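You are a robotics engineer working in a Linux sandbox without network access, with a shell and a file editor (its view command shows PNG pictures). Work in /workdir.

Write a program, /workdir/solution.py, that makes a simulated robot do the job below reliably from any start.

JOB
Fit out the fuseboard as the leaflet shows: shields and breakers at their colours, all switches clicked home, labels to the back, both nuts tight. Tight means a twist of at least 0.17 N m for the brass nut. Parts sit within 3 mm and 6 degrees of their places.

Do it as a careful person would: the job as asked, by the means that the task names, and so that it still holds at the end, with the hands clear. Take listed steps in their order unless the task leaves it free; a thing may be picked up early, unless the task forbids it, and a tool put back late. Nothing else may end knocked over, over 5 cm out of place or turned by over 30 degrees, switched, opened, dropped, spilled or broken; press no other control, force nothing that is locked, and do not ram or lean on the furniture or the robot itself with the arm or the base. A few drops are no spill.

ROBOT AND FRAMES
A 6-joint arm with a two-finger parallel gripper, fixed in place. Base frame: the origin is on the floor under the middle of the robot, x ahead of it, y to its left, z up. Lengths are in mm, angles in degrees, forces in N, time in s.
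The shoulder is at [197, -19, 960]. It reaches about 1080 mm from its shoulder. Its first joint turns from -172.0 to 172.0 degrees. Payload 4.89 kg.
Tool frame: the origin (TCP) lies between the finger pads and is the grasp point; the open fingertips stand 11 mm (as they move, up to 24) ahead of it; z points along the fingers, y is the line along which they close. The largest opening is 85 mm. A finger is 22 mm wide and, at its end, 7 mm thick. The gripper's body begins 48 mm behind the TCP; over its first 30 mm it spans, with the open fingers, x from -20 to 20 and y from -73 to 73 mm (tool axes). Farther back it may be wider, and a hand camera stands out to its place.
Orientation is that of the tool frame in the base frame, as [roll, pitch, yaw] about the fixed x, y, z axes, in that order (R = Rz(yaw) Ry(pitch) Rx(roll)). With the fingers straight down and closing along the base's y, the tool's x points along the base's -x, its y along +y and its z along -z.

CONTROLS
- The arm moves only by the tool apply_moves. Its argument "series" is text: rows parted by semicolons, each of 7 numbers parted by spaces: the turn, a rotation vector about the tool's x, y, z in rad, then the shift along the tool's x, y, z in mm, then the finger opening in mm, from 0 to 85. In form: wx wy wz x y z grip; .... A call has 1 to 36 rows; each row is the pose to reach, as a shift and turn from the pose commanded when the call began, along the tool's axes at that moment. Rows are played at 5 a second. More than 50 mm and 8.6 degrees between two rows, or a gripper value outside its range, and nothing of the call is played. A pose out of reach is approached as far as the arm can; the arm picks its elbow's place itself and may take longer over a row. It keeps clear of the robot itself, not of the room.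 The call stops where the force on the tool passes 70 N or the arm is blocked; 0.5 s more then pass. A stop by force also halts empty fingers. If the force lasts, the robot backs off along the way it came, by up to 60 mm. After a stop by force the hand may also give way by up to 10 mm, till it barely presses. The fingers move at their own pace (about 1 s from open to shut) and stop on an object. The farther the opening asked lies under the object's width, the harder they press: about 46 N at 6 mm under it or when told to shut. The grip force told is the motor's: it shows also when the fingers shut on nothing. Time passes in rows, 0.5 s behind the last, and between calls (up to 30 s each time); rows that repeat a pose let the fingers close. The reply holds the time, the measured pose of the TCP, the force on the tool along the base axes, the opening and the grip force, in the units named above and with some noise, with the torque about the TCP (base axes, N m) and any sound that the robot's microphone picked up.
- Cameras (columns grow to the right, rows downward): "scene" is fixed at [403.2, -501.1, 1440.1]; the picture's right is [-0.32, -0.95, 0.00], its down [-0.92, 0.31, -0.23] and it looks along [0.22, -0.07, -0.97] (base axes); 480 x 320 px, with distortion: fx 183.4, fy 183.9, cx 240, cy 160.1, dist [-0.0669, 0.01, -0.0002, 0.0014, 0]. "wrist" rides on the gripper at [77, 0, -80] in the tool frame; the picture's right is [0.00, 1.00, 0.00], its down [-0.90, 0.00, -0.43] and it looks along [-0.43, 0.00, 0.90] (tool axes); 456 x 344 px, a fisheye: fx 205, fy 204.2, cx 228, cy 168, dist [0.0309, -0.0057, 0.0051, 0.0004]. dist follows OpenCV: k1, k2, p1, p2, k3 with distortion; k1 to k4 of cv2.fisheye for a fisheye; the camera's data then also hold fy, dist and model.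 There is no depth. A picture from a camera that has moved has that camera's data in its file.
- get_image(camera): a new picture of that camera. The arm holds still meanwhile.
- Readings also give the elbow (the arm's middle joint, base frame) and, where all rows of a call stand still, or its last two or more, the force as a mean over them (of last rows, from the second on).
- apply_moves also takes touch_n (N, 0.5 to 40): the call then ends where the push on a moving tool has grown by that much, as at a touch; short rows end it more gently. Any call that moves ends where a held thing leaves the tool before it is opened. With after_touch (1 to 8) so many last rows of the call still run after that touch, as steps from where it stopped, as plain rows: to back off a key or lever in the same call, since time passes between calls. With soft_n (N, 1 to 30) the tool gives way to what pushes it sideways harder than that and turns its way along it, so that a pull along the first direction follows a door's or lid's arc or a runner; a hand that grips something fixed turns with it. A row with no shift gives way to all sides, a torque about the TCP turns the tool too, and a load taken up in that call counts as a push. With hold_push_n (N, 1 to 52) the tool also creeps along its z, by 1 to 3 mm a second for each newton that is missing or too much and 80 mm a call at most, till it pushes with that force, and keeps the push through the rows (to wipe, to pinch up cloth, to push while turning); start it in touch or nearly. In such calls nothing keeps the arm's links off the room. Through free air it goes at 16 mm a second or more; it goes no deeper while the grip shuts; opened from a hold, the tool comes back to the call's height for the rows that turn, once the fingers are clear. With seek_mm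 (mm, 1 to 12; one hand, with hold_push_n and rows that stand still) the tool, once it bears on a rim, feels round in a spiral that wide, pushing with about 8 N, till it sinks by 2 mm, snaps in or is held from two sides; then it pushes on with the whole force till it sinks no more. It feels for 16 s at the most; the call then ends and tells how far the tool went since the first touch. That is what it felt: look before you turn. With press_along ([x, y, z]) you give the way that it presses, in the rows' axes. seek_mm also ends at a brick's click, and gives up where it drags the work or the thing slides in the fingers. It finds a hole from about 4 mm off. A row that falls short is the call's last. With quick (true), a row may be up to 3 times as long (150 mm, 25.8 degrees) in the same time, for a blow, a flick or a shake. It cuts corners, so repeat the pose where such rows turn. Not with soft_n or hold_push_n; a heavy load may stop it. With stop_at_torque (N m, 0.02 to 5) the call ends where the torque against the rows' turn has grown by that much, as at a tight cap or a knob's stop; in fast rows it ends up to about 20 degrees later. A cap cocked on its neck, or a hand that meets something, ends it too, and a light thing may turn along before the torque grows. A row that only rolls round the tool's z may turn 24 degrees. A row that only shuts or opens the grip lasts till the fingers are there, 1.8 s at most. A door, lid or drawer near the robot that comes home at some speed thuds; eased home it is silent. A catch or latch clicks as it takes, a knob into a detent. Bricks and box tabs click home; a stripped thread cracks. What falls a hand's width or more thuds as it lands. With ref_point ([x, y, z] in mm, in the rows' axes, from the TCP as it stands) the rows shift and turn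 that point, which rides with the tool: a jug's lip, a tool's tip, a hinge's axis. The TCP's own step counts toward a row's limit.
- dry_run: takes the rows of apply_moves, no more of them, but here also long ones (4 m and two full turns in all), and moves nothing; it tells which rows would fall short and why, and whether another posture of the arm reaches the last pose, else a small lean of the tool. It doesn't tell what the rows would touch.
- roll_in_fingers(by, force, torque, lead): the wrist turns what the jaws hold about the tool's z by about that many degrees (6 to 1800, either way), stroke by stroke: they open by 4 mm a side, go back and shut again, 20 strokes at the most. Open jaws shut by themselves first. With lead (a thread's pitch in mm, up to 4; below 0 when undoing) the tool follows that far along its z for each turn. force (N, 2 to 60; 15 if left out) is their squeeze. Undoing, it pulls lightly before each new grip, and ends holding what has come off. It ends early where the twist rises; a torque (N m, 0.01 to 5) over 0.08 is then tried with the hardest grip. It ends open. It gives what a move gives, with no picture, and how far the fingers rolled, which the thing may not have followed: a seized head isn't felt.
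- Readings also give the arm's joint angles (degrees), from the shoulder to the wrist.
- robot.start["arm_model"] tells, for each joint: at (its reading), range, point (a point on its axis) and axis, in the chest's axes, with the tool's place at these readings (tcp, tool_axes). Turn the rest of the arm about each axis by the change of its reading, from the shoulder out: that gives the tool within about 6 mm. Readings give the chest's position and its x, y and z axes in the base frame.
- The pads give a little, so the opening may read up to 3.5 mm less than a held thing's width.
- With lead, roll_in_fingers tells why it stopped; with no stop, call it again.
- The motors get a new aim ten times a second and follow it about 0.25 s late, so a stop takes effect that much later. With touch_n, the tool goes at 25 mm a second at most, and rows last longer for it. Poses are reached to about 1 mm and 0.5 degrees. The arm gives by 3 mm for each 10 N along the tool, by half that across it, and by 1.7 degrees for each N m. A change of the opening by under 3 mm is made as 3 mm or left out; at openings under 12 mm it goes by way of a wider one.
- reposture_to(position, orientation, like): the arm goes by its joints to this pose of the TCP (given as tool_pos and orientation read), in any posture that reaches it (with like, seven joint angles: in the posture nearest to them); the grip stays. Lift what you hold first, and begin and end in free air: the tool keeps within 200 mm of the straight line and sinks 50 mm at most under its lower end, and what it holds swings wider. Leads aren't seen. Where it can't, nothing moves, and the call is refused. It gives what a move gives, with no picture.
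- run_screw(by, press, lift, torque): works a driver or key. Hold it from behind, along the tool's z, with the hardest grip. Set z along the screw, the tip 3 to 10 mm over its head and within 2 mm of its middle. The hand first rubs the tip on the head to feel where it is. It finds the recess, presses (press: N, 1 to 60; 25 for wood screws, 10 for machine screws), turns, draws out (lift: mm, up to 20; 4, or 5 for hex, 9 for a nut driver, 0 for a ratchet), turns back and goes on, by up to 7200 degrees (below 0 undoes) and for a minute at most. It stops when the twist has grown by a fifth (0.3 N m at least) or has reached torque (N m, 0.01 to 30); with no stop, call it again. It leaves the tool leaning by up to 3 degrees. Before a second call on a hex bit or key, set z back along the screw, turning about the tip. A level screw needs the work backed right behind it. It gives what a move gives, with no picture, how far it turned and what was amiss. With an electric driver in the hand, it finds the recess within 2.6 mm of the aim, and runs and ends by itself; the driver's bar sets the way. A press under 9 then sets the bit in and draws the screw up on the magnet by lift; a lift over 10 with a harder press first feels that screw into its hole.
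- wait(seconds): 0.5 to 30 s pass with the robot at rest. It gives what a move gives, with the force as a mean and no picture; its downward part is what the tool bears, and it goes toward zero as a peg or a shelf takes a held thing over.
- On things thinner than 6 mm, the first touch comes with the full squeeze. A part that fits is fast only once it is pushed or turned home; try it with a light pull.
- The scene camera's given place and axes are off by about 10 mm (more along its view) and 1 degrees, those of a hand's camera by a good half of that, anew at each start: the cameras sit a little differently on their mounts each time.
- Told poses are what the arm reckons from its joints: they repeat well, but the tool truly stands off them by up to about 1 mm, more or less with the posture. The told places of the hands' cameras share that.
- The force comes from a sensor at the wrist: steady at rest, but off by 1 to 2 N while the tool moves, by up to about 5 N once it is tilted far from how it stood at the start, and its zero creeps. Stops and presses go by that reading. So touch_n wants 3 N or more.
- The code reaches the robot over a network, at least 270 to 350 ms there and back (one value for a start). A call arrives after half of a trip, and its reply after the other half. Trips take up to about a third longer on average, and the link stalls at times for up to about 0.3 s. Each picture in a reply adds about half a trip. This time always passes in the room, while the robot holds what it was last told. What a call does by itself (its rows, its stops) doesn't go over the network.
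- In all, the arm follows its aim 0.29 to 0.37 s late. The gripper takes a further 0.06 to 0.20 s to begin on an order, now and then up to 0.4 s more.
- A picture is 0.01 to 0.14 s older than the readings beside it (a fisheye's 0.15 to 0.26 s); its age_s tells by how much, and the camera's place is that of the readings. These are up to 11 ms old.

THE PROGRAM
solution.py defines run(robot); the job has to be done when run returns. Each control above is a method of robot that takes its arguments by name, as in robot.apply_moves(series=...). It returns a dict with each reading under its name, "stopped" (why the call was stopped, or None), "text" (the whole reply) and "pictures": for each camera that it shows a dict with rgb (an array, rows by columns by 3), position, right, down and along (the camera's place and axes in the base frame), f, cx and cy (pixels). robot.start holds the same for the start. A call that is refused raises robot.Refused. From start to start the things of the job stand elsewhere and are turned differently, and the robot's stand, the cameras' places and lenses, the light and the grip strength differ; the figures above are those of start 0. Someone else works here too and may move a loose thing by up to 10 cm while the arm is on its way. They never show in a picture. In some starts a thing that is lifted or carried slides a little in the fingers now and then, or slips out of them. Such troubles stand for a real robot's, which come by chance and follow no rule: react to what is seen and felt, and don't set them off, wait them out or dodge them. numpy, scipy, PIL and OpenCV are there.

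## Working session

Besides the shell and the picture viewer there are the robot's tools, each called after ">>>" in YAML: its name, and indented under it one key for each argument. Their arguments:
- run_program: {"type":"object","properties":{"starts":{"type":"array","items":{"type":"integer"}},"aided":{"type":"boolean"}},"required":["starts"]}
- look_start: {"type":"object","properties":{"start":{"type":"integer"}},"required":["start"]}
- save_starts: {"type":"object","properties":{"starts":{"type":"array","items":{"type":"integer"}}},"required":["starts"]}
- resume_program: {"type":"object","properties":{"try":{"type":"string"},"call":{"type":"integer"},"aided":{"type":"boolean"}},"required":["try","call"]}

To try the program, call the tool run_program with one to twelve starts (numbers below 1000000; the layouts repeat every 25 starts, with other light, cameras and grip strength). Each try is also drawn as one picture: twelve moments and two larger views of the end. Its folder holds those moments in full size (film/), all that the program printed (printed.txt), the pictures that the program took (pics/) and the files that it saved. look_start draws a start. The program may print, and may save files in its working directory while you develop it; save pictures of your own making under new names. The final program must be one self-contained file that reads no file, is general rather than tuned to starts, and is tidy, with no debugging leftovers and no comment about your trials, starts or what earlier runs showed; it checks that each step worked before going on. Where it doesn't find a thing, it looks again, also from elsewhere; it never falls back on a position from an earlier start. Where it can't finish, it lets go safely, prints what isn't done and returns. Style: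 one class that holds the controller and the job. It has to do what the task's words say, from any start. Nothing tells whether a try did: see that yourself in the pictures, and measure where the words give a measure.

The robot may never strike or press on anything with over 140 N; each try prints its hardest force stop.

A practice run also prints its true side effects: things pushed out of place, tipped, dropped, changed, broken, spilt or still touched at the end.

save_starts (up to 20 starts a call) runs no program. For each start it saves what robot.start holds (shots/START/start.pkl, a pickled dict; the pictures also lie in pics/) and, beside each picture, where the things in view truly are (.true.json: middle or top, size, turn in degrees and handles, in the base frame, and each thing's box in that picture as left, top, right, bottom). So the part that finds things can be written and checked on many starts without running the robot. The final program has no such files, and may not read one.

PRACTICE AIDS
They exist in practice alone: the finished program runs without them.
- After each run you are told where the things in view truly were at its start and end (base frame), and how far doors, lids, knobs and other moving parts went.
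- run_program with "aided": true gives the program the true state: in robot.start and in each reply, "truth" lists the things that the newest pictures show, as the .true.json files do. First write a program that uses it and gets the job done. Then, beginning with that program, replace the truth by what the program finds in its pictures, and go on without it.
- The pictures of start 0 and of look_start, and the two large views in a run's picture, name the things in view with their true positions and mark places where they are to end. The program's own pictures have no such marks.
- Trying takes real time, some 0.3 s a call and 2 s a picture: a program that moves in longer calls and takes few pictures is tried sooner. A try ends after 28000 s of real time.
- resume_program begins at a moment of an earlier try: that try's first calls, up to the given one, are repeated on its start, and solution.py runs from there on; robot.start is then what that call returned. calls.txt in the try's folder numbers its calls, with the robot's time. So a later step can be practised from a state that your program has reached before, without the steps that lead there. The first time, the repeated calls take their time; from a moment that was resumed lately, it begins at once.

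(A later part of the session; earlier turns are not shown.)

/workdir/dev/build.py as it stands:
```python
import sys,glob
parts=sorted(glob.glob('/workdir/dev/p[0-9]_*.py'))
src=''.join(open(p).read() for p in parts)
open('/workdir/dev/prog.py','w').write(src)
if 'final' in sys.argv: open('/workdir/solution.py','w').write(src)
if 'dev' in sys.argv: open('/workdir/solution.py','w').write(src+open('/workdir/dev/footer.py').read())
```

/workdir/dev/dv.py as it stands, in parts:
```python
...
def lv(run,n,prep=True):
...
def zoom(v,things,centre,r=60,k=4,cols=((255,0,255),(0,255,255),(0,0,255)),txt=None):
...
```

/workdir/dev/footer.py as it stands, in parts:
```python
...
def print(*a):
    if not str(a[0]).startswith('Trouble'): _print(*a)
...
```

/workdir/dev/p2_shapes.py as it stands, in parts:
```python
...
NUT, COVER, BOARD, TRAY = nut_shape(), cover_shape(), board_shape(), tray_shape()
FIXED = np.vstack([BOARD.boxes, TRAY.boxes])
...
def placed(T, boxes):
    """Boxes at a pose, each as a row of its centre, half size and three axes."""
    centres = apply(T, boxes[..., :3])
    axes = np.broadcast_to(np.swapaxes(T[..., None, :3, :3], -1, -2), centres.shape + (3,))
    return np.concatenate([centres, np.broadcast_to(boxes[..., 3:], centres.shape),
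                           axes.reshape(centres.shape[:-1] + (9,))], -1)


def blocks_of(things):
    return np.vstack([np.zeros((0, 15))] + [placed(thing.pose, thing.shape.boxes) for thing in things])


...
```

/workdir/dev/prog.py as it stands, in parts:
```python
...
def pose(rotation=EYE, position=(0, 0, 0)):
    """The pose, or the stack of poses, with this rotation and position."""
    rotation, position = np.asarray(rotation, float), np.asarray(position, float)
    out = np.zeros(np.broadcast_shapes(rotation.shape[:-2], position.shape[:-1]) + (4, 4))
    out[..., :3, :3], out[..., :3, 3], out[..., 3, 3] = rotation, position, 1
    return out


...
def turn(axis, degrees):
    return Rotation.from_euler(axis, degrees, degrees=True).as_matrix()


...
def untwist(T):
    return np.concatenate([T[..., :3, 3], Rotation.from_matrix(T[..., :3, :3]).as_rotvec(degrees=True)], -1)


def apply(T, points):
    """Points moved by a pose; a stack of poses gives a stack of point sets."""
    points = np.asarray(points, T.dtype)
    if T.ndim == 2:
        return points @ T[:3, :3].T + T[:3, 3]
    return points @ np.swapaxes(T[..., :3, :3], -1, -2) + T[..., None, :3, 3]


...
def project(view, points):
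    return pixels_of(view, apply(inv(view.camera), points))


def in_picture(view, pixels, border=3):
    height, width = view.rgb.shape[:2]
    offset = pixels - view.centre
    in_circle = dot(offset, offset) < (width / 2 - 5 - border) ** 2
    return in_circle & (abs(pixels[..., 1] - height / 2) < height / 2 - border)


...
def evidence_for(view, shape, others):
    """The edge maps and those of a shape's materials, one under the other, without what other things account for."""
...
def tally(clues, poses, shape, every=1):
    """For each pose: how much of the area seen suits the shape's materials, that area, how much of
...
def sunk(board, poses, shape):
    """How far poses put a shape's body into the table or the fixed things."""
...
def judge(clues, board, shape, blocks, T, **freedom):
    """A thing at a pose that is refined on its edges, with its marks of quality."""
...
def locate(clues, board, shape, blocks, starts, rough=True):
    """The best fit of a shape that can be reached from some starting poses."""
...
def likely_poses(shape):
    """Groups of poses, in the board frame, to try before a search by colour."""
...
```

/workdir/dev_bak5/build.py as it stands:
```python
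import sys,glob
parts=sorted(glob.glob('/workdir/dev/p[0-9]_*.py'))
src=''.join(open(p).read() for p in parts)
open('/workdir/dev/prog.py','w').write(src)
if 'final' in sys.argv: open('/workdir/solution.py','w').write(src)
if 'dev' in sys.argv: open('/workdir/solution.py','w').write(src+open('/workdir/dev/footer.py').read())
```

```bash
cd /workdir/dev; cat p4_search.py
```

```text
# ------------------------------------------------------------------------------- finding the parts

MAT = np.array([(x, y, 0) for x in range(-360, 361, 20) for y in range(-225, 91, 20)])
SURE, LIKELY = 0.72, 0.6
STRIDES = np.vstack([np.zeros(6), 9 * np.eye(6), -9 * np.eye(6)])
ANY_HUE, GROUNDS = (-999, 999, 1), ('table', 'mat', 'stand')
# Each look of a material: what lies behind it, then hue, saturation and brightness against the mat
# as lowest value, highest value and the softness of those limits.
LOOKS = {
    'green': [('any', (100, 155, 10), (0.2, 2, 0.08), (0.3, 9, 0.1))],
    'red': [('any', (-15, 10.5, 4), (0.36, 2, 0.08), (0.55, 9, 0.1))],
    'yellow': [('any', (40.5, 66, 2.5), (0.3, 2, 0.04), (0.85, 9, 0.1)),
               ('mat', (38, 66, 3), (0.2, 2, 0.05), (0.8, 9, 0.1))],
    'blue': [('any', (200, 240, 8), (0.24, 2, 0.08), (0.4, 9, 0.1))],
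    'orange': [('any', (11, 28, 2.5), (0.32, 2, 0.06), (1.08, 9, 0.12)),
               ('mat', (11, 31, 3), (0.45, 2, 0.2), (0.8, 9, 0.1))],
    'white': [('any', ANY_HUE, (-1, 0.14, 0.04), (1.15, 9, 0.15))],
    'dark': [('any', ANY_HUE, (-1, 0.14, 0.05), (-1, 0.72, 0.2)), ('any', (19, 330, 5), (-1, 2, 1), (-1, 0.6, 0.15)),
             ('mat', ANY_HUE, (-1, 2, 1), (-1, 0.62, 0.2)), ('stand', ANY_HUE, (-1, 0.42, 0.1), (-1, 0.85, 0.15))],
    'brass': [('any', (37.5, 58, 2), (0.4, 2, 0.08), (0.5, 9, 0.1)),
              ('mat', (34, 58, 3), (0.2, 2, 0.08), (0.45, 9, 0.1))],
    'grey': [('any', ANY_HUE, (-1, 0.14, 0.05), (1.0, 9, 0.3)), ('table', ANY_HUE, (-1, 0.16, 0.05), (0.6, 9, 0.15)),
             ('stand', ANY_HUE, (-1, 0.14, 0.05), (0.7, 9, 0.15))],
    'brown': [('any', (14, 29.5, 2.5), (0.27, 2, 0.06), (0.2, 1.2, 0.1))],
}
FAR = 60000
DIRECTIONS = {}  # For each lens, the direction through each pixel.


def packed(values):
    """Values from -1 to 1 as bytes."""
    return np.rint(127 * (np.clip(values, -1, 1) + 1)).astype(np.uint8)


def unpacked(values):
    return np.float32(values) / 127 - 1


def depth_of(view, blocks):
    """The distance to the nearest block at each pixel."""
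    depth = np.full(view.rays.shape[:2], FAR, np.uint16)
    corners = corners_of(blocks)
    outlines = project(view, np.concatenate([corners, (corners + corners[:, [1, 3, 0, 2, 5, 7, 4, 6]]) / 2], 1))
    for block, outline in zip(blocks, outlines):
        (left, top), (right, bottom) = np.maximum(outline.min(0) - 6, 0), np.maximum(outline.max(0) + 7, 0)
        patch = np.s_[int(top):int(bottom), int(left):int(right)]
        rays = view.rays[patch].reshape(-1, 3) @ np.float32(view.camera[:3, :3].T)
        reach = reach_of(view.camera[:3, 3], rays, block[None]).reshape(depth[patch].shape)
        depth[patch] = np.minimum(depth[patch], reach + 0.5)
    return depth


def prepare(view, board, grey):
    """Work out what the fixed things hide in a view, and the mat's grey in it.
    The grey of an earlier view serves where this one shows too little of the mat."""
    pixels, lens = np.dstack(np.indices(view.rgb.shape[:2])[::-1]), (*view.focal, *view.centre, *view.lens)
    if lens not in DIRECTIONS:
        DIRECTIONS[lens] = directions_of(view, pixels).astype(np.float32)
    view.rays, view.maps = DIRECTIONS[lens], {}
    fixed = placed(board, np.vstack([BOARD.boxes, TRAY.boxes[1:]]))
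    blind = ~in_picture(view, pixels) | (depth_of(view, view.hand + np.r_[0, 0, 0, 1, 1, 1, [0] * 9]) < FAR)
    view.depth = np.where(blind, np.uint16(0), depth_of(view, fixed))
    over_mat = depth_of(view, placed(board, box(373, (-236, 98), (-1, 0))[None])) < FAR
    view.behind = np.where(view.depth < FAR, GROUNDS.index('stand'), over_mat).astype(np.uint8)
    mat = colours_at(view, apply(board, MAT), fixed) + 5
    if grey is not None:
        balanced = mat / grey
        mat = mat[np.ptp(balanced, axis=1) < 0.13 * balanced.max(1)]
    elif len(mat):
        mat = mat[mat[:, 2] / mat[:, 0] > np.percentile(mat[:, 2] / mat[:, 0], 55)]
    view.grey = np.median(mat[mat[:, 1] >= np.percentile(mat[:, 1], 40)], 0) if len(mat) > 12 else grey
    return view


def material_map(view, material):
    """How well each pixel suits a material, packed."""
    if material == 'label':
        return np.maximum.reduce([material_map(view, colour) for colour in COLOURS])
    if material not in view.maps:
        balanced = cv2.GaussianBlur((np.float32(view.rgb) + 5) / np.float32(view.grey), (0, 0), 0.6)
        hue, saturation, value = cv2.split(cv2.cvtColor(balanced, cv2.COLOR_RGB2HSV))
        features, best = (hue - np.float32(360) * (hue > 330), saturation, value), np.float32(-1)
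        for behind, *limits in LOOKS[material]:
            fit = np.minimum.reduce([np.minimum(x - low, high - x) / soft
                                     for x, (low, high, soft) in zip(features, limits)])
            best = np.maximum(best, fit if behind == 'any' else np.where(view.behind == GROUNDS.index(behind), fit, -1))
        view.maps[material] = packed(best)
    return view.maps[material]


def edge_maps(view):
    """For six directions, how much each pixel looks like an edge that runs that way, packed."""
    if 'edges' not in view.maps:
        tone = cv2.GaussianBlur(np.log(np.float32(view.rgb) + 30), (0, 0), 0.9)
        dx, dy = (cv2.Sobel(tone, -1, *order, scale=0.125) for order in ((1, 0), (0, 1)))
        xx, xy, yy = (cv2.transform(a * b, np.full((1, 3), 1 / 3)) for a, b in ((dx, dx), (dx, dy), (dy, dy)))
        across = [np.sqrt(abs(float(s * s) * xx - float(2 * s * c) * xy + float(c * c) * yy))
                  for c, s, _ in spokes(12)[:6]]
        ridges = (np.tanh(np.maximum(across[k] - across[k - 3] - 0.004, 0) / 0.035) for k in range(6))
        view.maps['edges'] = [packed(cv2.GaussianBlur(m, (0, 0), 1.0) - 0.7 * cv2.blur(m, (15, 15))) for m in ridges]
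    return view.maps['edges']


def accounted_for(view, things):
    """At each pixel, the distance to the nearest fixed or known thing, and how well the pixel can suit
    anything else at best, packed. That is zero where it has the colour of the known thing there."""
    patches = {}
    for thing in things:
        for solid, material in thing.shape.patches:
            if material == 'label' and hasattr(thing, 'label'):
                material = COLOURS[thing.label.argmax()]
            patches.setdefault(material, []).append(placed(thing.pose, solid[None]))
    depths = {material: depth_of(view, np.vstack(blocks)) for material, blocks in patches.items()}
    depth, ceiling = np.minimum.reduce([view.depth, *depths.values()]), np.full(view.depth.shape, packed(1.0))
    for material, theirs in depths.items():
        taken = cv2.dilate(np.uint8((theirs == depth) & (theirs < view.depth)), np.ones((3, 3), np.uint8)) > 0
        if taken.any():
            ceiling[taken] = np.clip(packed(1.0) - material_map(view, material)[taken], packed(0.0), ceiling[taken])
    return depth, ceiling


def evidence_for(view, shape, others):
    """The edge maps and those of a shape's materials, one under the other, without what other things account for."""
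    used, layer = np.unique(shape.skin[:, 7].astype(int), return_inverse=True)
    depth, ceiling = accounted_for(view, others)
    maps = [np.minimum(material_map(view, MATERIALS[k]), packed(1.0) if shape is COVER else ceiling) for k in used]
    main = np.maximum(maps[list(used).index(MATERIALS.index(shape.material))], np.minimum(np.max(maps, 0), packed(0.4)))
    return Record(view=view, maps=np.vstack(edge_maps(view) + maps), depth=depth, layer=6 + layer, main=main,
                  others=blocks_of(others))


def sight(clue, seen, eyes, shape, places):
    """Pixels and distances of a shape's samples for a stack of poses, and how much each one counts."""
    points = apply(seen, places)
    distance = np.sqrt(np.einsum('ijk,ijk->ij', points, points))
    pixels = np.clip(pixels_of(clue.view, points), 0, np.float32(clue.depth.shape[::-1]) - 1)
    shown = cv2.remap(clue.depth, pixels, None, cv2.INTER_NEAREST) > distance - 3
    weight = shown * (200 / np.maximum(distance, 130)) ** 2
    body, outer = np.float32(shape.boxes[0]), ~inside(places, shape.boxes[0], 0.1)
    if outer.any() and shape is not COVER:
        slowness = 1 / (eyes[:, None] - places[outer] + 1e-6)
        middle, spread = (body[:3] - places[outer]) * slowness, body[3:] * abs(slowness)
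        near = np.maximum.reduce(np.moveaxis(middle - spread, -1, 0).copy())
        weight[:, outer] *= (near < 0) | (near > np.minimum.reduce(np.moveaxis(middle + spread, -1, 0).copy()))
    return pixels, distance, weight


def tally(clues, poses, shape, every=1):
    """For each pose: how much of the area seen suits the shape's materials, that area, how much of
    the edge length seen lies on edges, and that length."""
    skin, edges = np.float32(shape.skin[::every]), np.float32(shape.edges[::every])
    sums = np.zeros((4, len(poses)))
    for clue in clues:
        seen, height = np.float32(inv(clue.view.camera) @ poses), len(clue.depth)
        eyes = -(seen[:, None, :3, 3] @ seen[:, :3, :3])[:, 0]
        pixels, distance, weight = sight(clue, seen, eyes, shape, skin[:, :3])
        area = weight * skin[:, 6] * np.maximum(eyes @ skin[:, 3:6].T - dot(skin[:, :3], skin[:, 3:6]), 0) / distance
        pixels[..., 1] += height * clue.layer[::every]
        sums[:2] += dot(area, unpacked(sample(clue.maps, pixels))), area.sum(1)

        pixels, distance, weight = sight(clue, seen, eyes, shape, edges[:, :3])
        one, other = (eyes @ edges[:, k:k + 3].T - dot(edges[:, :3], edges[:, k:k + 3]) for k in (6, 9))
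        dx, dy = np.moveaxis(pixels_of(clue.view, apply(seen, edges[:, :3] + edges[:, 3:6])) - pixels, -1, 0)
        shows = np.where(edges[:, 12] > 0, one * other < 0, np.maximum(one, other) > 0.1 * distance)
        length = weight * shows * edges[:, 13] * np.minimum(np.hypot(dx, dy) * distance / 200, 1)
        pixels[..., 1] += height * (np.rint(np.arctan2(dy, dx) * (6 / np.pi)) % 6)
        sums[2:] += dot(length, unpacked(sample(clue.maps, pixels))), length.sum(1)
    return every * sums


def climb(score, poses, steps, axes=range(6), arm=25.0):
    """Move each pose uphill on a score, in shrinking steps along and about its own axes."""
    probes, best = np.eye(6)[list(axes)] * np.r_[1, 1, 1, [57.3 / arm] * 3], score(poses)
    for step in steps:
        tried = poses[:, None] @ twist(step * np.vstack([probes, -probes]))
        values = score(tried.reshape(-1, 4, 4)).reshape(len(poses), -1)
        plus, minus = np.split(values, 2, 1)
        bend = np.maximum(2 * best[:, None] - plus - minus, abs(plus - minus).max(1, keepdims=True) / 3 + 1e-6)
        joint = poses @ twist(step * np.clip((plus - minus) / (2 * bend), -1, 1) @ probes)
        tried = np.concatenate([poses[:, None], joint[:, None], tried], 1)
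        values = np.c_[best, score(joint), values]
        poses, best = tried[np.arange(len(poses)), values.argmax(1)], values.max(1)
    return poses, best


def seeds_for(clues, shape, points, count):
    """The points, well apart, at which most views show a patch of a shape's main material."""
    total, weight, half = np.full(len(points), -0.5), np.full(len(points), 0.5), shape.boxes[0, 3:]
    for clue in clues:
        patches = (cv2.GaussianBlur(unpacked(clue.main), (0, 0), 0.8 * half.min() - 2.5)
                   - 0.6 * (cv2.blur(unpacked(clue.main), (int(8 * half.min()),) * 2) + 1))
        distance = norm(points - clue.view.camera[:3, 3], axis=1)
        column, row = np.clip(project(clue.view, points).round().astype(int), 0, np.array(patches.shape[::-1]) - 1).T
        seen = (clue.depth[row, column] > distance) * (250 / np.maximum(distance, 200)) ** 2
        total, weight = total + seen * patches[row, column], weight + seen
    rating, seeds = total / weight, []
    while len(seeds) < count and rating.max(initial=-1) > -0.4:
        seeds.append(points[rating.argmax()])
        rating[norm((points - seeds[-1]) * (1, 1, 0.6), axis=1) < 12 + 1.2 * half.min()] = -1
    return seeds


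def nearest_views(views, point, count):
    """The views that show a point best."""
    showing = [view for view in views if in_picture(view, project(view, point), 12)
               and view.depth[tuple(project(view, point)[::-1].astype(int))] > 0]
    return sorted(showing, key=lambda view: norm(view.camera[:3, 3] - point))[:count]


def sunk(board, poses, shape):
    """How far poses put a shape's body into the table or the fixed things."""
    body = shape.boxes[:2 if shape is COVER else 1, None]
    outline = body[..., :3] + body[..., 3:] * np.vstack([CORNERS, EYE, -EYE]) * (0.8 if shape is NUT else 1)
    points = apply(inv(board) @ poses, outline.reshape(-1, 3))
    depth = (FIXED[:, 3:] - abs(points[:, :, None] - FIXED[:, :3])).min(-1).max(-1)
    return np.maximum(np.maximum(depth, TABLE - points[..., 2]).max(1) - (5 if shape is COVER else 2), 0)


def best_of(poses, values, count, mm):
    """The best poses that differ from each other by some distance or a like turn."""
    chosen, values = [], values.copy()
    while len(chosen) < count and np.isfinite(values.max()):
        chosen.append(poses[values.argmax()])
        values[norm((poses - chosen[-1])[:, :3] * (20, 20, 20, 1), axis=(1, 2)) < mm] = -np.inf
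    return np.array(chosen)


def merit_of(clues, board, shape, poses, every=1, leniency=0.0):
    """How well the pictures bear out each of some poses of a shape. Leniency lets a rough guess that
    is in sight beat one that is hidden."""
    suited, area, edged, length = tally(clues, poses, shape, every)
    return suited + leniency * area + 14 * (edged - 0.28 * length) - (0.04 * area + 40) * sunk(board, poses, shape)


def judge(clues, board, shape, blocks, T, **freedom):
    """A thing at a pose that is refined on its edges, with its marks of quality."""
    T, share = fit_edges([clue.view for clue in clues], T, shape, blocks, (3, 2.5, 2, 1.5, 1.5), **freedom)
    suited, area, edged, length = tally(clues, T[None], shape)[:, 0]
    overlap = sunk(board, T[None], shape)[0] - room_of(placed(T[None], shape.boxes[:1]), clues[0].others, -5.0)[0] - 5
    quality = (suited / (area + 100) + 2 * edged / (length + 20) + share) / 3 - overlap / 30
    return Record(shape=shape, pose=T, quality=quality, share=share, area=area,
                  merit=merit_of(clues, board, shape, T[None])[0])


def locate(clues, board, shape, blocks, starts, rough=True):
    """The best fit of a shape that can be reached from some starting poses."""
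    score, arm = partial(merit_of, clues, board, shape), min(norm(shape.boxes[0, 3:]), 90)
    for keep, steps, leniency in ((30, (7, 7, 5), 0.5), (12, (4, 4, 3), 0), (6, (2.5, 2), 0))[0 if rough else 1:]:
        sparse = partial(score, every=1 if shape is NUT else 3, leniency=leniency)
        values = np.concatenate([sparse(starts[k:k + 1000]) for k in range(0, len(starts), 1000)])
        starts, values = climb(sparse, best_of(starts, values, keep, 2 * steps[0]), steps, arm=arm)
    starts = best_of(starts, values, 3, 5)
    if shape.kind in ('breaker', 'main', 'nut'):
        middle = shift(*shape.boxes[0, :3])
        starts = np.vstack([starts, starts[0] @ middle @ twist(180 * np.eye(6)[3:]) @ inv(middle)])
    peaks = best_of(*climb(score, starts, (2, 1.5, 1), arm=arm), 3, 4)
    options = sorted((judge(clues, board, shape, blocks, T) for T in peaks), key=lambda option: -option.merit)
    if rough and options[0].quality < SURE:
        options.append(locate(clues, board, shape, blocks, options[0].pose @ twist(STRIDES), rough=False))
    return max(options, key=lambda option: option.merit)


def rank_of(option):
    """What fits of one thing in unlike stances are compared by. A nut looks much the same from all sides,
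    so its edges count for more; a lying one, whose curved top has few, is given the benefit of the doubt."""
    if option.shape is NUT:
        return option.quality + option.share + 0.08 * (abs(option.pose[2, 2]) < 0.5)
    return option.merit


def locate_near(clues, board, shape, blocks, point):
    """The best fit of a shape in any of its stances with its body's middle near a point."""
    headings = turn('z', np.arange(0, shape.turns, 20)[:, None])
    offsets, options = 0.4 * norm(shape.boxes[0, 3:]) * np.vstack([0 * UP, -UP, spokes(6)]), []
    for stances in (STANDING, ON_SIDE) if shape is NUT else (shape.stances,):
        rotations = np.vstack([headings @ stance for stance in stances])
        starts = pose(rotations[:, None], point + offsets) @ shift(*-shape.boxes[0, :3])
        options.append(locate(clues, board, shape, blocks, starts.reshape(-1, 4, 4)))
    return max(options, key=rank_of)


def follow(views, board, shape, others, T):
    """A thing found again at or near a pose. The cover may also hang on its studs or have fallen flat."""
    clues = [evidence_for(view, shape, others) for view in views]
    solid = np.vstack([placed(board, FIXED), blocks_of(others)])
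    kept, local = judge(clues, board, shape, solid, T), locate(clues, board, shape, solid, T @ twist(STRIDES), False)
    if shape is COVER:
        hung = T @ twist([(0, 0, z, 0, tilt, 0) for z, tilt in ((12, 4.5), (12, -4.5), (24, 0), (36, 0))])
        flat = moved(level(T), (board[2, 3] + 6 - T[2, 3]) * UP)
        options = [kept, local] + [judge(clues, board, shape, solid, start) for start in (*hung, flat)]
        return max(options, key=lambda option: option.quality + 0.02 * (option is kept))
    best = kept if kept.merit + 0.03 * abs(kept.merit) > local.merit else local
    if len(views) > 1 and best.quality < (0.86 if shape is NUT else SURE):
        other = locate_near(clues, board, shape, solid, apply(T, shape.boxes[0, :3]))
        if rank_of(other) > rank_of(best) + 0.03 * abs(rank_of(best)):
            return other
    return best


def follow_in_hand(view, board, shape, others, T):
    """A held thing found again. One view tells little of its distance, so that is kept unless the
    thing has clearly slid, which it does mostly downwards and only in the plane of the pads."""
    clues, solid, hold = [evidence_for(view, shape, others)], blocks_of(others), inv(T) @ view.tool
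    x, _, z = apply(inv(view.tool), T[:3, 3]) - CAMERA_MOUNT[:3, 3]
    sight_line = pose(hold[:3, :3] @ turn('y', np.degrees(np.arctan2(x, z))))
    spread = (0.02, 0.3, 0.02, 0.3, 0.1, 0.2) if shape is COVER else (0.5, 0.3, 0.04, 0.05, 0.15, 0.1)
    kept = judge(clues, board, shape, solid, T, spread=spread, frame=sight_line)

    def score(poses):
        aside = norm((poses[:, :2, 3] - T[:2, 3]), axis=1)
        return merit_of(clues, board, shape, poses) - 0.02 * kept.area * aside

    slides = twist([(x, 0, z, 0, tilt, 0) for x in (-5, 0, 5) for z in (0, 4, 8, 13) for tilt in (-16, -8, 0, 8, 16)])
    tools, values = climb(lambda tools: score(tools @ inv(hold)), view.tool @ slides, (3, 2, 1), (0, 2, 4))
    upright = pose(T[:3, :3].T @ turn('z', heading_of(view.tool[:3, 1]) - 90), hold[:3, 3])
    options = [judge(clues, board, shape, solid, start, spread=(0.1, 0.3, 3, 0.1, 1, 0.1), frame=upright)
               for start in [T] + list(best_of(tools, values, 3, 3) @ inv(hold))]
    slid = max(options, key=lambda option: option.quality)
    return slid if slid.quality > kept.quality + (0.13 if apart(T, kept.pose)[0] < 1.5 else -0.03) else kept


def settle(views, board, thing, others):
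    """A thing's pose refined in some views. If that suits them about as well, it is set level, and
    down on the surface that it is next to."""
    shape, blocks = thing.shape, np.vstack([placed(board, FIXED), blocks_of(others)])
    T, share = fit_edges(views, thing.pose, shape, blocks, (2, 1.5, 1.5), (2, 2, 2, 1, 1, 1))
    if shape is NUT and abs(T[2, 2]) < 0.5:
        T = T @ pose(turn('z', heading_of(T[2, :3])))
    k = abs(T[2, :3]).argmax()
    tipped = np.cross(np.sign(T[2, k]) * T[:3, k], UP)
    if norm(tipped) > 0.14:
        return T
    flat = pose(Rotation.from_rotvec(tipped).as_matrix() @ T[:3, :3], T[:3, 3])
    flat, flat_share = fit_edges(views, flat, shape, blocks, (2, 1.5, 1.5), (2, 2, 2, 1e-3, 1e-3, 1),
                                 pose(flat[:3, :3].T))
    bottom = corners_of(placed(inv(board) @ flat, shape.boxes[:2]))[..., 2].min()
    drop = min((bottom - surface for surface in (TABLE, 0, HOLDER_TOP, RACK_TOP, BOARD_TOP)), key=abs)
    return moved(flat, -drop * (abs(drop) < 2.2) * UP) if flat_share > share - 0.04 else T


def label_of(views, breaker, others):
    """How well a breaker's label and toggle suit each colour, summed over the area seen."""
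    skin = BREAKER.skin[BREAKER.skin[:, 7] == MATERIALS.index('label')]
    points, normals = apply(breaker.pose, skin[:, :3]), skin[:, 3:6] @ breaker.pose[:3, :3].T
    total = np.zeros(len(COLOURS))
    for view in views:
        towards, pixels = view.camera[:3, 3] - points, project(view, points)
        distance = norm(towards, axis=1)
        shown = in_picture(view, pixels) & unhidden(view, points, blocks_of(others + [breaker]))
        weight = shown * np.maximum(dot(towards, normals) / distance - 0.2, 0) * (200 / distance) ** 2
        total += [weight @ (unpacked(sample(material_map(view, colour), pixels[None])[0]) + 1) for colour in COLOURS]
    return total


def grooves_on(view, T, side, blocks):
    """How plainly a broad face of a shield shows the underside's two grooves; about 1 at the limit."""
    along = np.arange(-25, 25.1, 0.5)
    points = apply(T, [(half * x, y, 7 * side) for half in (-1, 1) for x in (8.5, 9.5, 10.5) for y in along])
    colours = colours_at(view, points, blocks)
    if len(colours) < len(points):
        return None
    tone = np.log(colours + 30).reshape(2, 3, len(along), 3).mean(1)
    left, right = gaussian_filter1d(tone, 1, 1) - gaussian_filter1d(tone, 4, 1, mode='nearest')
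    weaker = min((left * right)[abs(abs(along - middle) - 4) < 2.1].mean() for middle in (-16, 16))
    return np.sqrt(max(weaker, 0)) / 0.008


def hole_in(view, T, side, blocks):
    """How plainly an end of a nut shows the threaded hole; about 1 at the limit."""
    disc = np.vstack([radius * spokes(12) for radius in (1, 2.5, 4, 5.5)])
    colours = colours_at(view, apply(T, np.vstack([disc + (2.15 + side * z) * UP for z in (8.35, 12.65)])), blocks)
    if len(colours) < 2 * len(disc):
        return None
    dark, bright = np.percentile(colours[:, :2].sum(1) + 20, (4, 75))
    return np.log(bright / dark) / 0.45


def faces_seen(views, thing, others):
    """For each view that shows the top (1) or the underside (-1) of a shield or a nut, going by its pose:
    which of them, and how much that face looks like an underside."""
    seen, marks_on = [], hole_in if thing.shape is NUT else grooves_on
    for view in views:
        eye = apply(inv(thing.pose), view.camera[:3, 3])
        if abs(eye[2]) > 0.6 * norm(eye):
            seen.append((np.sign(eye[2]), marks_on(view, thing.pose, np.sign(eye[2]), blocks_of(others))))
    return [(side, marks) for side, marks in seen if marks is not None]


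def turned_over(T, shape):
    middle = shift(*shape.boxes[0, :3])
    return T @ middle @ pose(turn('y', 180)) @ inv(middle)


def search(views, board, shape, others, points, likely, count):
    """Up to so many things of a shape, best first: at one of some likely poses or with their bodies
    near some of the points."""
    found, tries, likely = [], 4 * count + 10, list(likely)
    while tries > 0 and sum(thing.quality > SURE for thing in found) < count:
        known, clues = others + found, {}
        clues.update((id(view), evidence_for(view, shape, known)) for view in views)
        solid = np.vstack([placed(board, FIXED), blocks_of(known)])
        seeds = [] if likely else seeds_for(clues.values(), shape, points, tries)
        tries, thing = tries if likely else len(seeds), None
        while (likely or seeds) and not (thing and thing.quality > LIKELY):
            if likely:
                starts = likely.pop(0)
                seed, fit = starts[:, :3, 3].mean(0), partial(locate, starts=starts)
            else:
                seed, tries = seeds.pop(0), tries - 1
                points, fit = points[norm((points - seed) * (1, 1, 0.6), axis=1) > 16], partial(locate_near, point=seed)
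            near = [clues[id(view)] for view in nearest_views(views, seed, 5)]
            thing = fit(near, board, shape, solid) if len(near) > 1 else None
        if thing and thing.quality > LIKELY:
            found.append(thing)
    return sorted(found, key=lambda thing: -thing.quality)[:count]
```

```bash
cd /workdir/dev; cat t_h2.py; cat dv.py; cat t_reg.py | head -60
```

```text
from dv import *
import re
np.set_printoptions(precision=1,suppress=True,linewidth=200)
from t_hunt import truths
def hunts(run):
    """view numbers of each hunt after the last slip"""
    times=[float(l.split()[1]) for l in open('../runs/%s/calls.txt'%run) if 'get_image' in l]
    L=open('../runs/%s/log.txt'%run).read().split('\n'); k=max(i for i,l in enumerate(L) if 'slipped' in l); out=[]
    for l in L[k:]:
        if '== hunt' in l:
            t=float(l.split()[0]); n=sum(x<t+0.9 for x in times)+1; out.append(list(range(n,n+(5 if 'True' in l else 19))))
    return out
def setup(run,shape,h=0):
    vs=[lv(run,n) for n in hunts(run)[h]]; B=vs[0].board; pts=apply(B,SEARCH_POINTS); others=vs[0].parts
    if len(vs)==5:
        c=np.mean([v.told[:3,3] for v in vs],0)+B[:3,:3]@(0,45,0); pts=pts[norm((pts-c)[:,:2],axis=1)<230]
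    return vs,B,pts,others,truths(vs,shape,others)[0]
CASES=[('030_start31',BREAKER),('030_start34',BREAKER),('030_start32',NUT)]
if __name__=='__main__':
    rows=[]
    for run,shape in CASES:
        vs,B,pts,others,t=setup(run,shape); P=np.array(t['centre'])
        print(run,[v.n for v in vs],apply(inv(B),P),t.get('tilt'))
        clues={id(v):evidence_for(v,shape,others) for v in vs}; solid=np.vstack([placed(B,FIXED),blocks_of(others)])
        seeds=seeds_for(clues.values(),shape,pts,14); print([int(norm(s-P)) for s in seeds],apply(inv(B),min(seeds,key=lambda s:norm(s-P))))
        res=[]
        for s in (min(seeds,key=lambda s:norm(s-P)),P):
            r=locate_near([clues[id(v)] for v in nearest_views(vs,s,5)],B,shape,solid,s); res.append(r)
            print('  q%.2f sh%.2f'%(r.quality,r.share),untwist(inv(B)@r.pose),lean(r.pose[:3,2]),tally(list(clues.values()),r.pose[None],shape)[:,0],sunk(B,r.pose[None],shape),room_of(placed(r.pose[None], shape.boxes[:1]), blocks_of(others), 5.0))
        rows.append(np.hstack([zoom(v,res[1:],P,40,3) for v in vs]))
    cv2.imwrite('o.png',np.vstack(rows))
from prog import *
import prog,pickle,time
from show import sheet
CAL=pickle.load(open('/workdir/data/cal.pkl','rb'))
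def load(s):
    d=pickle.load(open('/workdir/data/s%d.pkl'%s,'rb')); B,c=CAL[s]
    V={n:view_of(p,c,85) for n,p in d['views'] if p}
    return B,V,d['truth']
def shape_for(kind,mat): return {'breaker':BREAKER,'main':MAIN,'nut':NUT,'cover':COVER}.get(kind) or SHIELDS[COLOURS.index(mat)]
def overlay(v,things,k=1.5,crop=(0,240,40,416),col=(255,0,255)):
    im=cv2.resize(np.ascontiguousarray(v.rgb[...,::-1]).astype(np.uint8),None,fx=k,fy=k,interpolation=cv2.INTER_CUBIC)
    for t in things:
        m=match_edges(v,t.pose,t.shape,blocks_of([]),2)
        if m:
            for p in project(v,apply(t.pose,m.points)): cv2.circle(im,tuple(((p+.5)*k-.5).round().astype(int)),1 if k>1.9 else 0,col,-1)
    return np.ascontiguousarray(im[int(crop[0]*k):int(crop[1]*k),int(crop[2]*k):int(crop[3]*k)][::-1,::-1])
def lv(run,n,prep=True):
    d=Record(**pickle.load(open('/workdir/runs/%s/v%03d.pkl'%(run,n),'rb'))); d.n=n
    d.parts=[Record(shape=shape_for(k,m),pose=T) for k,m,T in d.things]
    for p in d.parts:
        if p.shape is BREAKER and d.board is not None:
            x,y,z=apply(inv(d.board),p.pose[:3,3]); k=abs(POCKETS-x).argmin()
            if abs(y)<3 and abs(z-59)<3 and abs(POCKETS[k]-x)<3: p.label=np.eye(6)[k]
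    if prep and d.board is not None: prepare(d,d.board,d.grey)
    return d
def held(v): return min(v.parts,key=lambda p:norm(p.pose[:3,3]-v.tool[:3,3]))
def zoom(v,things,centre,r=60,k=4,cols=((255,0,255),(0,255,255),(0,0,255)),txt=None):
    c=project(v,centre).round().astype(int)
    im=cv2.getRectSubPix(np.ascontiguousarray(v.rgb[...,::-1]).astype(np.uint8),(2*r+1,2*r+1),(float(c[0]),float(c[1])))
    im=cv2.resize(im,None,fx=k,fy=k,interpolation=cv2.INTER_CUBIC)
    for t,col in zip(things,list(cols)*9):
        m=match_edges(v,t.pose,t.shape,blocks_of([]),2)
        if m:
            for p in project(v,apply(t.pose,m.points)): cv2.circle(im,tuple(((p-c+r+.5)*k-.5).round().astype(int)),1,col,-1)
    im=np.ascontiguousarray(im[::-1,::-1]); cv2.putText(im,txt or str(v.n),(5,20),0,.6,(0,255,0),2); return im
from dv import *
import re,glob,sys
np.set_printoptions(linewidth=200,suppress=True,precision=1)
kind=sys.argv[2]; res=[]
def truth(v,shape,T):
    if not v.truth: return np.zeros(3),-1
    key={'main':'main','breaker':'breaker','nut':'brass nut','cover':'cover frame'}.get(shape.kind) or shape.material+' shield'
    c=[t for t in v.truth if key in t['name'] and 'centre' in t]
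    if not c: return np.zeros(3),-1
    t=min(c,key=lambda t:norm(np.array(t['centre'])-T[:3,3])); return v.board[:3,:3].T@(T[:3,3]-t['centre']),t.get('tilt',-1)
for f in sorted(glob.glob('../runs/%s/log.txt'%sys.argv[1])):
    R=f.split('/')[2]
    for l in open(f):
        m=re.search(r'follow (\S+) v\[([\d, ]+)\] q(\S+) a\S+ \((\S+) (\S+) (\S+)\|',l)
        if not m or not re.search(kind,m[1]): continue
        ns=eval('['+m[2]+']'); pos=np.array([float(m[k]) for k in (4,5,6)])
        if len(ns)<2: continue
        vs=[lv(R,n) for n in ns]; v=max(vs,key=lambda v:v.n); P=apply(v.board,pos)
        c=[p for p in v.parts if (p.shape.material+'_sh' if p.shape.kind=='shield' else p.shape.kind)==m[1]]
        if not c: continue
        c=min(c,key=lambda p:norm(p.pose[:3,3]-P))
        r=follow(vs,v.board,c.shape,[p for p in v.parts if p is not c],c.pose)
        e,tilt=truth(v,c.shape,r.pose); t=lean(r.pose[:3,2]); res.append((float(m[3]),r.quality,norm(e)))
        if abs(r.quality-float(m[3]))>0.06 or norm(r.pose[:3,3]-P)>2.5 or tilt>=0 and abs(t-tilt)>12:
            print(R[4:],m[1],ns,'q %s->%.2f'%(m[3],r.quality),pos,'err',e,'t%.0f/%.0f'%(t,tilt),flush=True)
print(len(res),np.mean(res,0).round(3).tolist())
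```

```bash
cd /workdir/dev; python build.py dev >/dev/null; cat > t_tmp.py <<'E'
from dv import *
np.set_printoptions(precision=1,suppress=True,linewidth=200)
R='033_start33'
rows=[]
for ns in (range(178,183),range(188,193),range(201,206),range(208,213)):
    vs=[lv(R,n) for n in ns]; B=vs[0].board; others=[p for p in vs[0].parts if p.shape is not COVER]
    T=B@pose(turn('x',34),(0.5,-97.2,31.4))
    clues=[evidence_for(v,COVER,others) for v in vs]; solid=np.vstack([placed(B,FIXED),blocks_of(others)])
    r=judge(clues,B,COVER,solid,T); print(list(ns),'true q%.2f sh%.2f m%.0f'%(r.quality,r.share,r.merit),tally(clues,r.pose[None],COVER)[:,0],sunk(B,r.pose[None],COVER),untwist(inv(B)@r.pose))
    f=locate(clues,B,COVER,solid,B@likely_poses(COVER)[0]); print('   found q%.2f sh%.2f m%.0f'%(f.quality,f.share,f.merit),tally(clues,f.pose[None],COVER)[:,0],untwist(inv(B)@f.pose))
    if len(rows)<2: rows.append(np.hstack([zoom(v,[r],T[:3,3],150,1) for v in vs]))
cv2.imwrite('o.png',np.vstack(rows))
E
python t_tmp.py; grep -n "COVER" p2_shapes.py; grep -n "^FIXED\|^TABLE\|^BOARD\|^TRAY" -A2 p2_shapes.py
```

```text
[178, 179, 180, 181, 182] true q0.51 sh0.91 m542 [-10966.1  34067.2   1991.3   4175.8] [0.] [  0.6 -96.7  31.   34.2  -0.1   0. ]
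   found q0.51 sh0.91 m528 [-10965.4  34067.    1990.2   4175.8] [  0.6 -96.7  31.   34.2  -0.1   0. ]
[188, 189, 190, 191, 192] true q0.55 sh0.89 m5589 [-8163.4 39765.3  2338.4  4843. ] [0.] [  0.8 -97.3  30.7  34.   -0.1  -0. ]
   found q0.55 sh0.89 m5597 [-8162.9 39764.5  2339.9  4846.8] [  0.8 -97.3  30.7  34.   -0.1  -0. ]
[201, 202, 203, 204, 205] true q0.48 sh0.90 m-2109 [-11398.1  30425.9   1719.    3769.6] [0.] [  0.7 -97.3  30.7  33.9  -0.1   0. ]
   found q0.48 sh1.00 m48 [ 0.   0.   7.6 14.7] [ 104.  -239.    83.5   49.8    5.5    5.5]
[208, 209, 210, 211, 212] true q0.55 sh0.88 m5869 [-8093.2 40314.6  2360.6  4868.9] [0.] [  1.  -97.2  30.8  34.   -0.   -0. ]
   found q0.55 sh0.88 m5870 [-8092.6 40314.3  2360.6  4868.9] [  1.  -97.2  30.8  34.   -0.   -0. ]
181:NUT, COVER, BOARD, TRAY = nut_shape(), cover_shape(), board_shape(), tray_shape()
9:BOARD_TOP, POCKET_FLOOR, BOSS_TOP, STUD_TOP, TABLE = 40.0, 35.0, 49.3, 72.7, -12.0
10-RACKS, RACK_TOP = ((286.0, -143.5), (286.0, -23.5)), 26.0
11-HOLDER, HOLDER_TOP = (-325.0, 31.0), 18.0
--
182:FIXED = np.vstack([BOARD.boxes, TRAY.boxes])
183-
184-
```

View /workdir/dev/o.png

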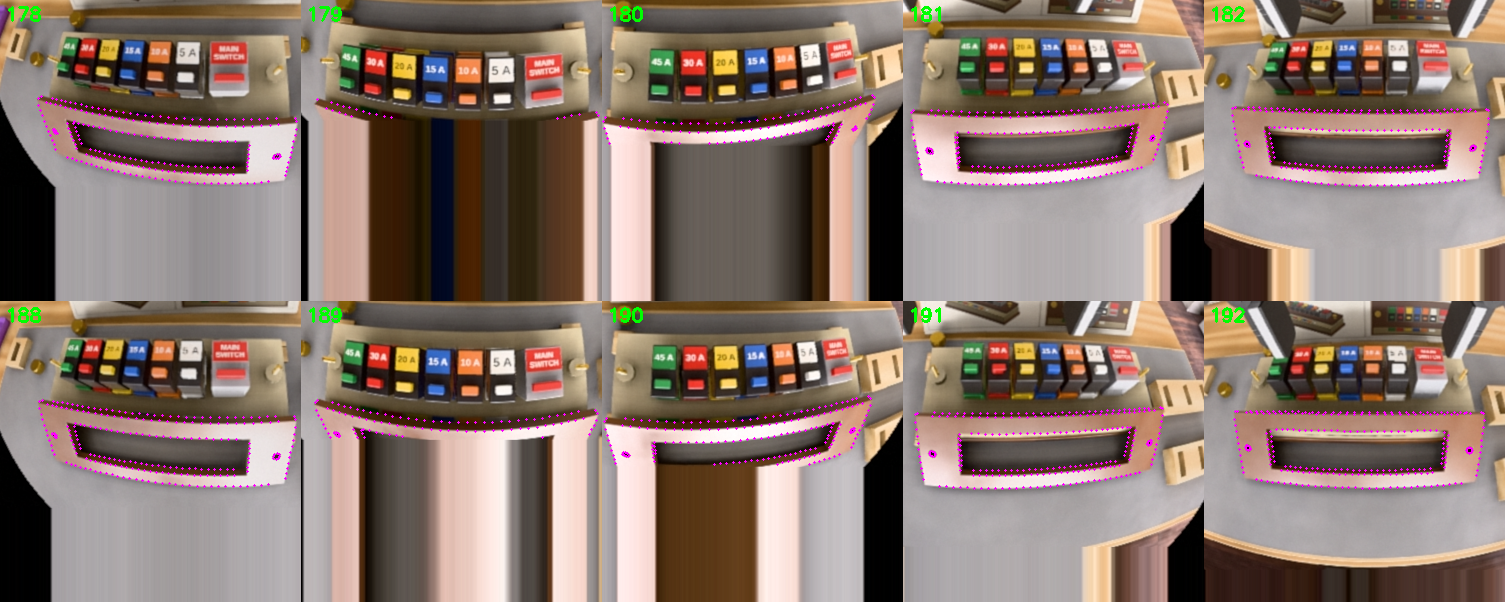

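```bash
cd /workdir/dev; cat > t_tmp.py <<'E'
from dv import *
np.set_printoptions(precision=2,suppress=True,linewidth=200)
R='033_start33'
for n in (178,181,182,188,191,192,270,271):
    v=lv(R,n); B=v.board
    T=B@pose(turn('x',34),(0.5,-97.2,31.4))
    bal=cv2.GaussianBlur((np.float32(v.rgb)+5)/np.float32(v.grey),(0,0),.6); hsv=cv2.cvtColor(bal,cv2.COLOR_RGB2HSV)
    P=apply(T,[(x,y,6) for y in (-38,38) for x in (-140,-70,0,70,140)]); px=project(v,P); ok=in_picture(v,px)
    print(n,' '.join('%3.0f/%.2f/%.2f'%tuple(hsv[int(p[1]),int(p[0])]) for p in px[ok]))
    P=apply(B,[(0,-50,40),(-130,-40,40),(286,-143,26),(0,-244,6),(0,-290,-12),(0,130,-12)]); px=project(v,P); ok=in_picture(v,px)
    print('    ref',' '.join('%3.0f/%.2f/%.2f'%tuple(hsv[int(p[1]),int(p[0])]) if o else '-' for p,o in zip(px,ok)))
E
python t_tmp.py; grep -n "cover" ../runs/033_start37/log.txt | cut -c1-160 | head -40
```

```text
178  19/0.26/1.24  13/0.16/1.36  14/0.16/1.41  16/0.12/1.49   4/0.02/1.57  20/0.28/1.20  19/0.22/1.21  16/0.20/1.30   8/0.06/1.53 201/0.03/1.61
    ref 304/0.14/0.22  43/0.30/0.81  37/0.61/0.79 - -  42/0.16/0.69
181  10/0.04/1.43  21/0.10/1.37  36/0.03/1.43  22/0.10/1.38  23/0.34/1.20  17/0.20/1.20  21/0.19/1.22  23/0.14/1.29  23/0.37/1.05  24/0.42/1.15
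    ref  33/0.55/0.39  43/0.33/0.69 - - -  41/0.17/0.68
182  16/0.22/1.20   8/0.10/1.37  17/0.15/1.29  36/0.02/1.41  22/0.09/1.37  21/0.34/1.03  21/0.30/1.05  20/0.27/1.12  20/0.28/1.14  22/0.37/1.16
    ref  29/0.58/0.49  40/0.31/0.74  35/0.60/0.74 - -  36/0.23/0.64
188  21/0.27/1.17  14/0.12/1.39  11/0.11/1.42  20/0.07/1.46 174/0.02/1.51  21/0.30/1.10  21/0.24/1.12  18/0.21/1.20  20/0.08/1.44  44/0.02/1.46
    ref  19/0.28/0.32  44/0.30/0.78  37/0.63/0.75 - -  41/0.16/0.65
191   6/0.05/1.43  20/0.06/1.40  27/0.03/1.41  22/0.15/1.33  23/0.38/1.16  20/0.29/1.09  20/0.23/1.13  21/0.26/1.08  23/0.44/0.99  24/0.43/1.14
    ref  28/0.67/0.38  42/0.32/0.68  36/0.53/0.87 - -  39/0.19/0.64
192  19/0.24/1.16  16/0.17/1.28  19/0.19/1.23  27/0.08/1.37  22/0.21/1.32  22/0.36/1.01  22/0.33/1.01  22/0.32/1.05  22/0.36/1.04  23/0.41/1.14
    ref  27/0.40/0.78  41/0.30/0.77  37/0.58/0.76  34/0.41/1.34 -  39/0.22/0.59
270  22/0.34/1.09  21/0.31/1.06  23/0.43/0.96  24/0.43/1.05  24/0.45/1.13  24/0.52/0.90  24/0.47/0.94  24/0.48/0.96  25/0.54/1.00  24/0.44/1.17
    ref  24/0.51/0.94  24/0.50/0.90 -  34/0.47/1.30 -  30/0.71/0.18
271  21/0.30/1.20  17/0.20/1.36  10/0.08/1.59 199/0.04/1.69  23/0.32/1.16  21/0.28/1.20  19/0.24/1.32  19/0.16/1.51
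    ref   6/0.38/0.37  43/0.29/0.86  39/0.63/0.77 - - 136/0.01/1.30
15:  84     search cover want 1: q0.92(0.7 -160.9 4.3|-1 2 -180)
92: 338     follow cover v[51, 55, 52] q0.97 a23533 (-0.1 -161.1 3.5|0 3 -180) moved 0.9/0.8 ERR(-1 -1 -3 t2/0)
261: 903     follow cover v[126, 127, 123] q0.93 a25736 (0.1 -160.2 3.6|-1 3 -180) moved 0.5/0.9 ERR(-1 -0 -3 t2/0)
265: 976     follow cover v[139, 140, 138] q0.94 a31712 (0.4 -160.3 4.8|-0 -1 -180) moved 1.2/3.0 ERR(-1 -0 -2 t1/0)
272:1054     follow cover v[148, 158, 147, 149] q0.95 a31616 (-0.1 -160.5 4.9|-0 1 -180) moved 0.5/1.8 ERR(-1 -0 -1 t1/0)
279:1132     follow cover v[177, 176, 178, 175] q0.94 a39164 (0.3 -160.2 4.6|-0 -0 -180) moved 0.6/1.0 ERR(-1 -0 -2 t0/0)
327:1291     follow cover v[204, 205] q0.92 a18231 (0.5 -160.1 5.0|-0 0 -180) moved 0.6/0.3 ERR(-1 0 -1 t0/0)
412:1555 == advance cover frame call 704
413:1564     follow cover v[240, 241] q0.92 a27570 (0.5 -160.5 4.0|-0 0 -180) moved 1.0/0.2 ERR(-0 0 -2 t0/0)
414:1564   pick cover (0.5 -160.5 6.0|0 0 -180) w20/42 lean 0/0 -> (0.0 0.0 87.8|0 0 180)
415:1570     follow cover v[242] q0.99 a12495 (0.1 -161.2 3.8|1 0 -180) moved 2.4/0.7 ERR(-1 -1 -3 t1/0)
417:1583 ## INJECT cover (-0.3 0.1 123.4|0 1 180)
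418:1583 !! TROUBLE a cover slipped out of the fingers
420:1603     search cover want 1: 
423:1683     search cover want 1: q0.84(2.5 -24.9 -2.6|-3 1 180)
433:1708 == advance cover frame call 771
434:1716     follow cover v[270, 271] q0.39 a358 (4.9 -26.4 -9.3|-0 -2 180) moved 7.3/2.6 ERR(6 72 -41 t1/32)
435:1716 !! TROUBLE a cover is not where it was
437:1736     search cover want 1: 
439:1817     search cover want 1: q0.60(-1.6 -98.4 30.3|33 0 -0)
440:1817 == advance cover frame call 825
441:1846     follow cover v[296, 297] q0.66 a27502 (-1.5 -98.6 30.6|33 0 -0) moved 0.4/0.0 ERR(-1 -0 -1 t33/32)
442:1846   pick cover (-1.5 -98.6 30.6|33 0 -0) w20/42 lean 33/0 -> (-0.0 -0.0 87.8|0 0 0)
443:1851     follow cover v[298] q0.78 a12563 (-2.0 -98.1 29.1|33 -1 -0) moved 1.7/0.8 ERR(-1 0 -2 t33/32)
445:1865     follow_in_hand cover v299 q0.81 a13842 (-0.4 0.1 123.2|0 0 -0) moved 0.2/0.1 ERR(-1 -0 -1 t0/1) prior ERR(-1 -1 -1 t0/1)
449:1874 == advance cover frame call 841
450:1883     follow cover v[300, 301] q0.92 a22701 (0.7 1.1 53.8|-0 0 -0) moved 2.0/0.5 ERR(-1 0 -1 t0/0)
451:1883    DONE cover frame [ 1.3 -1.5  0.5] 
```

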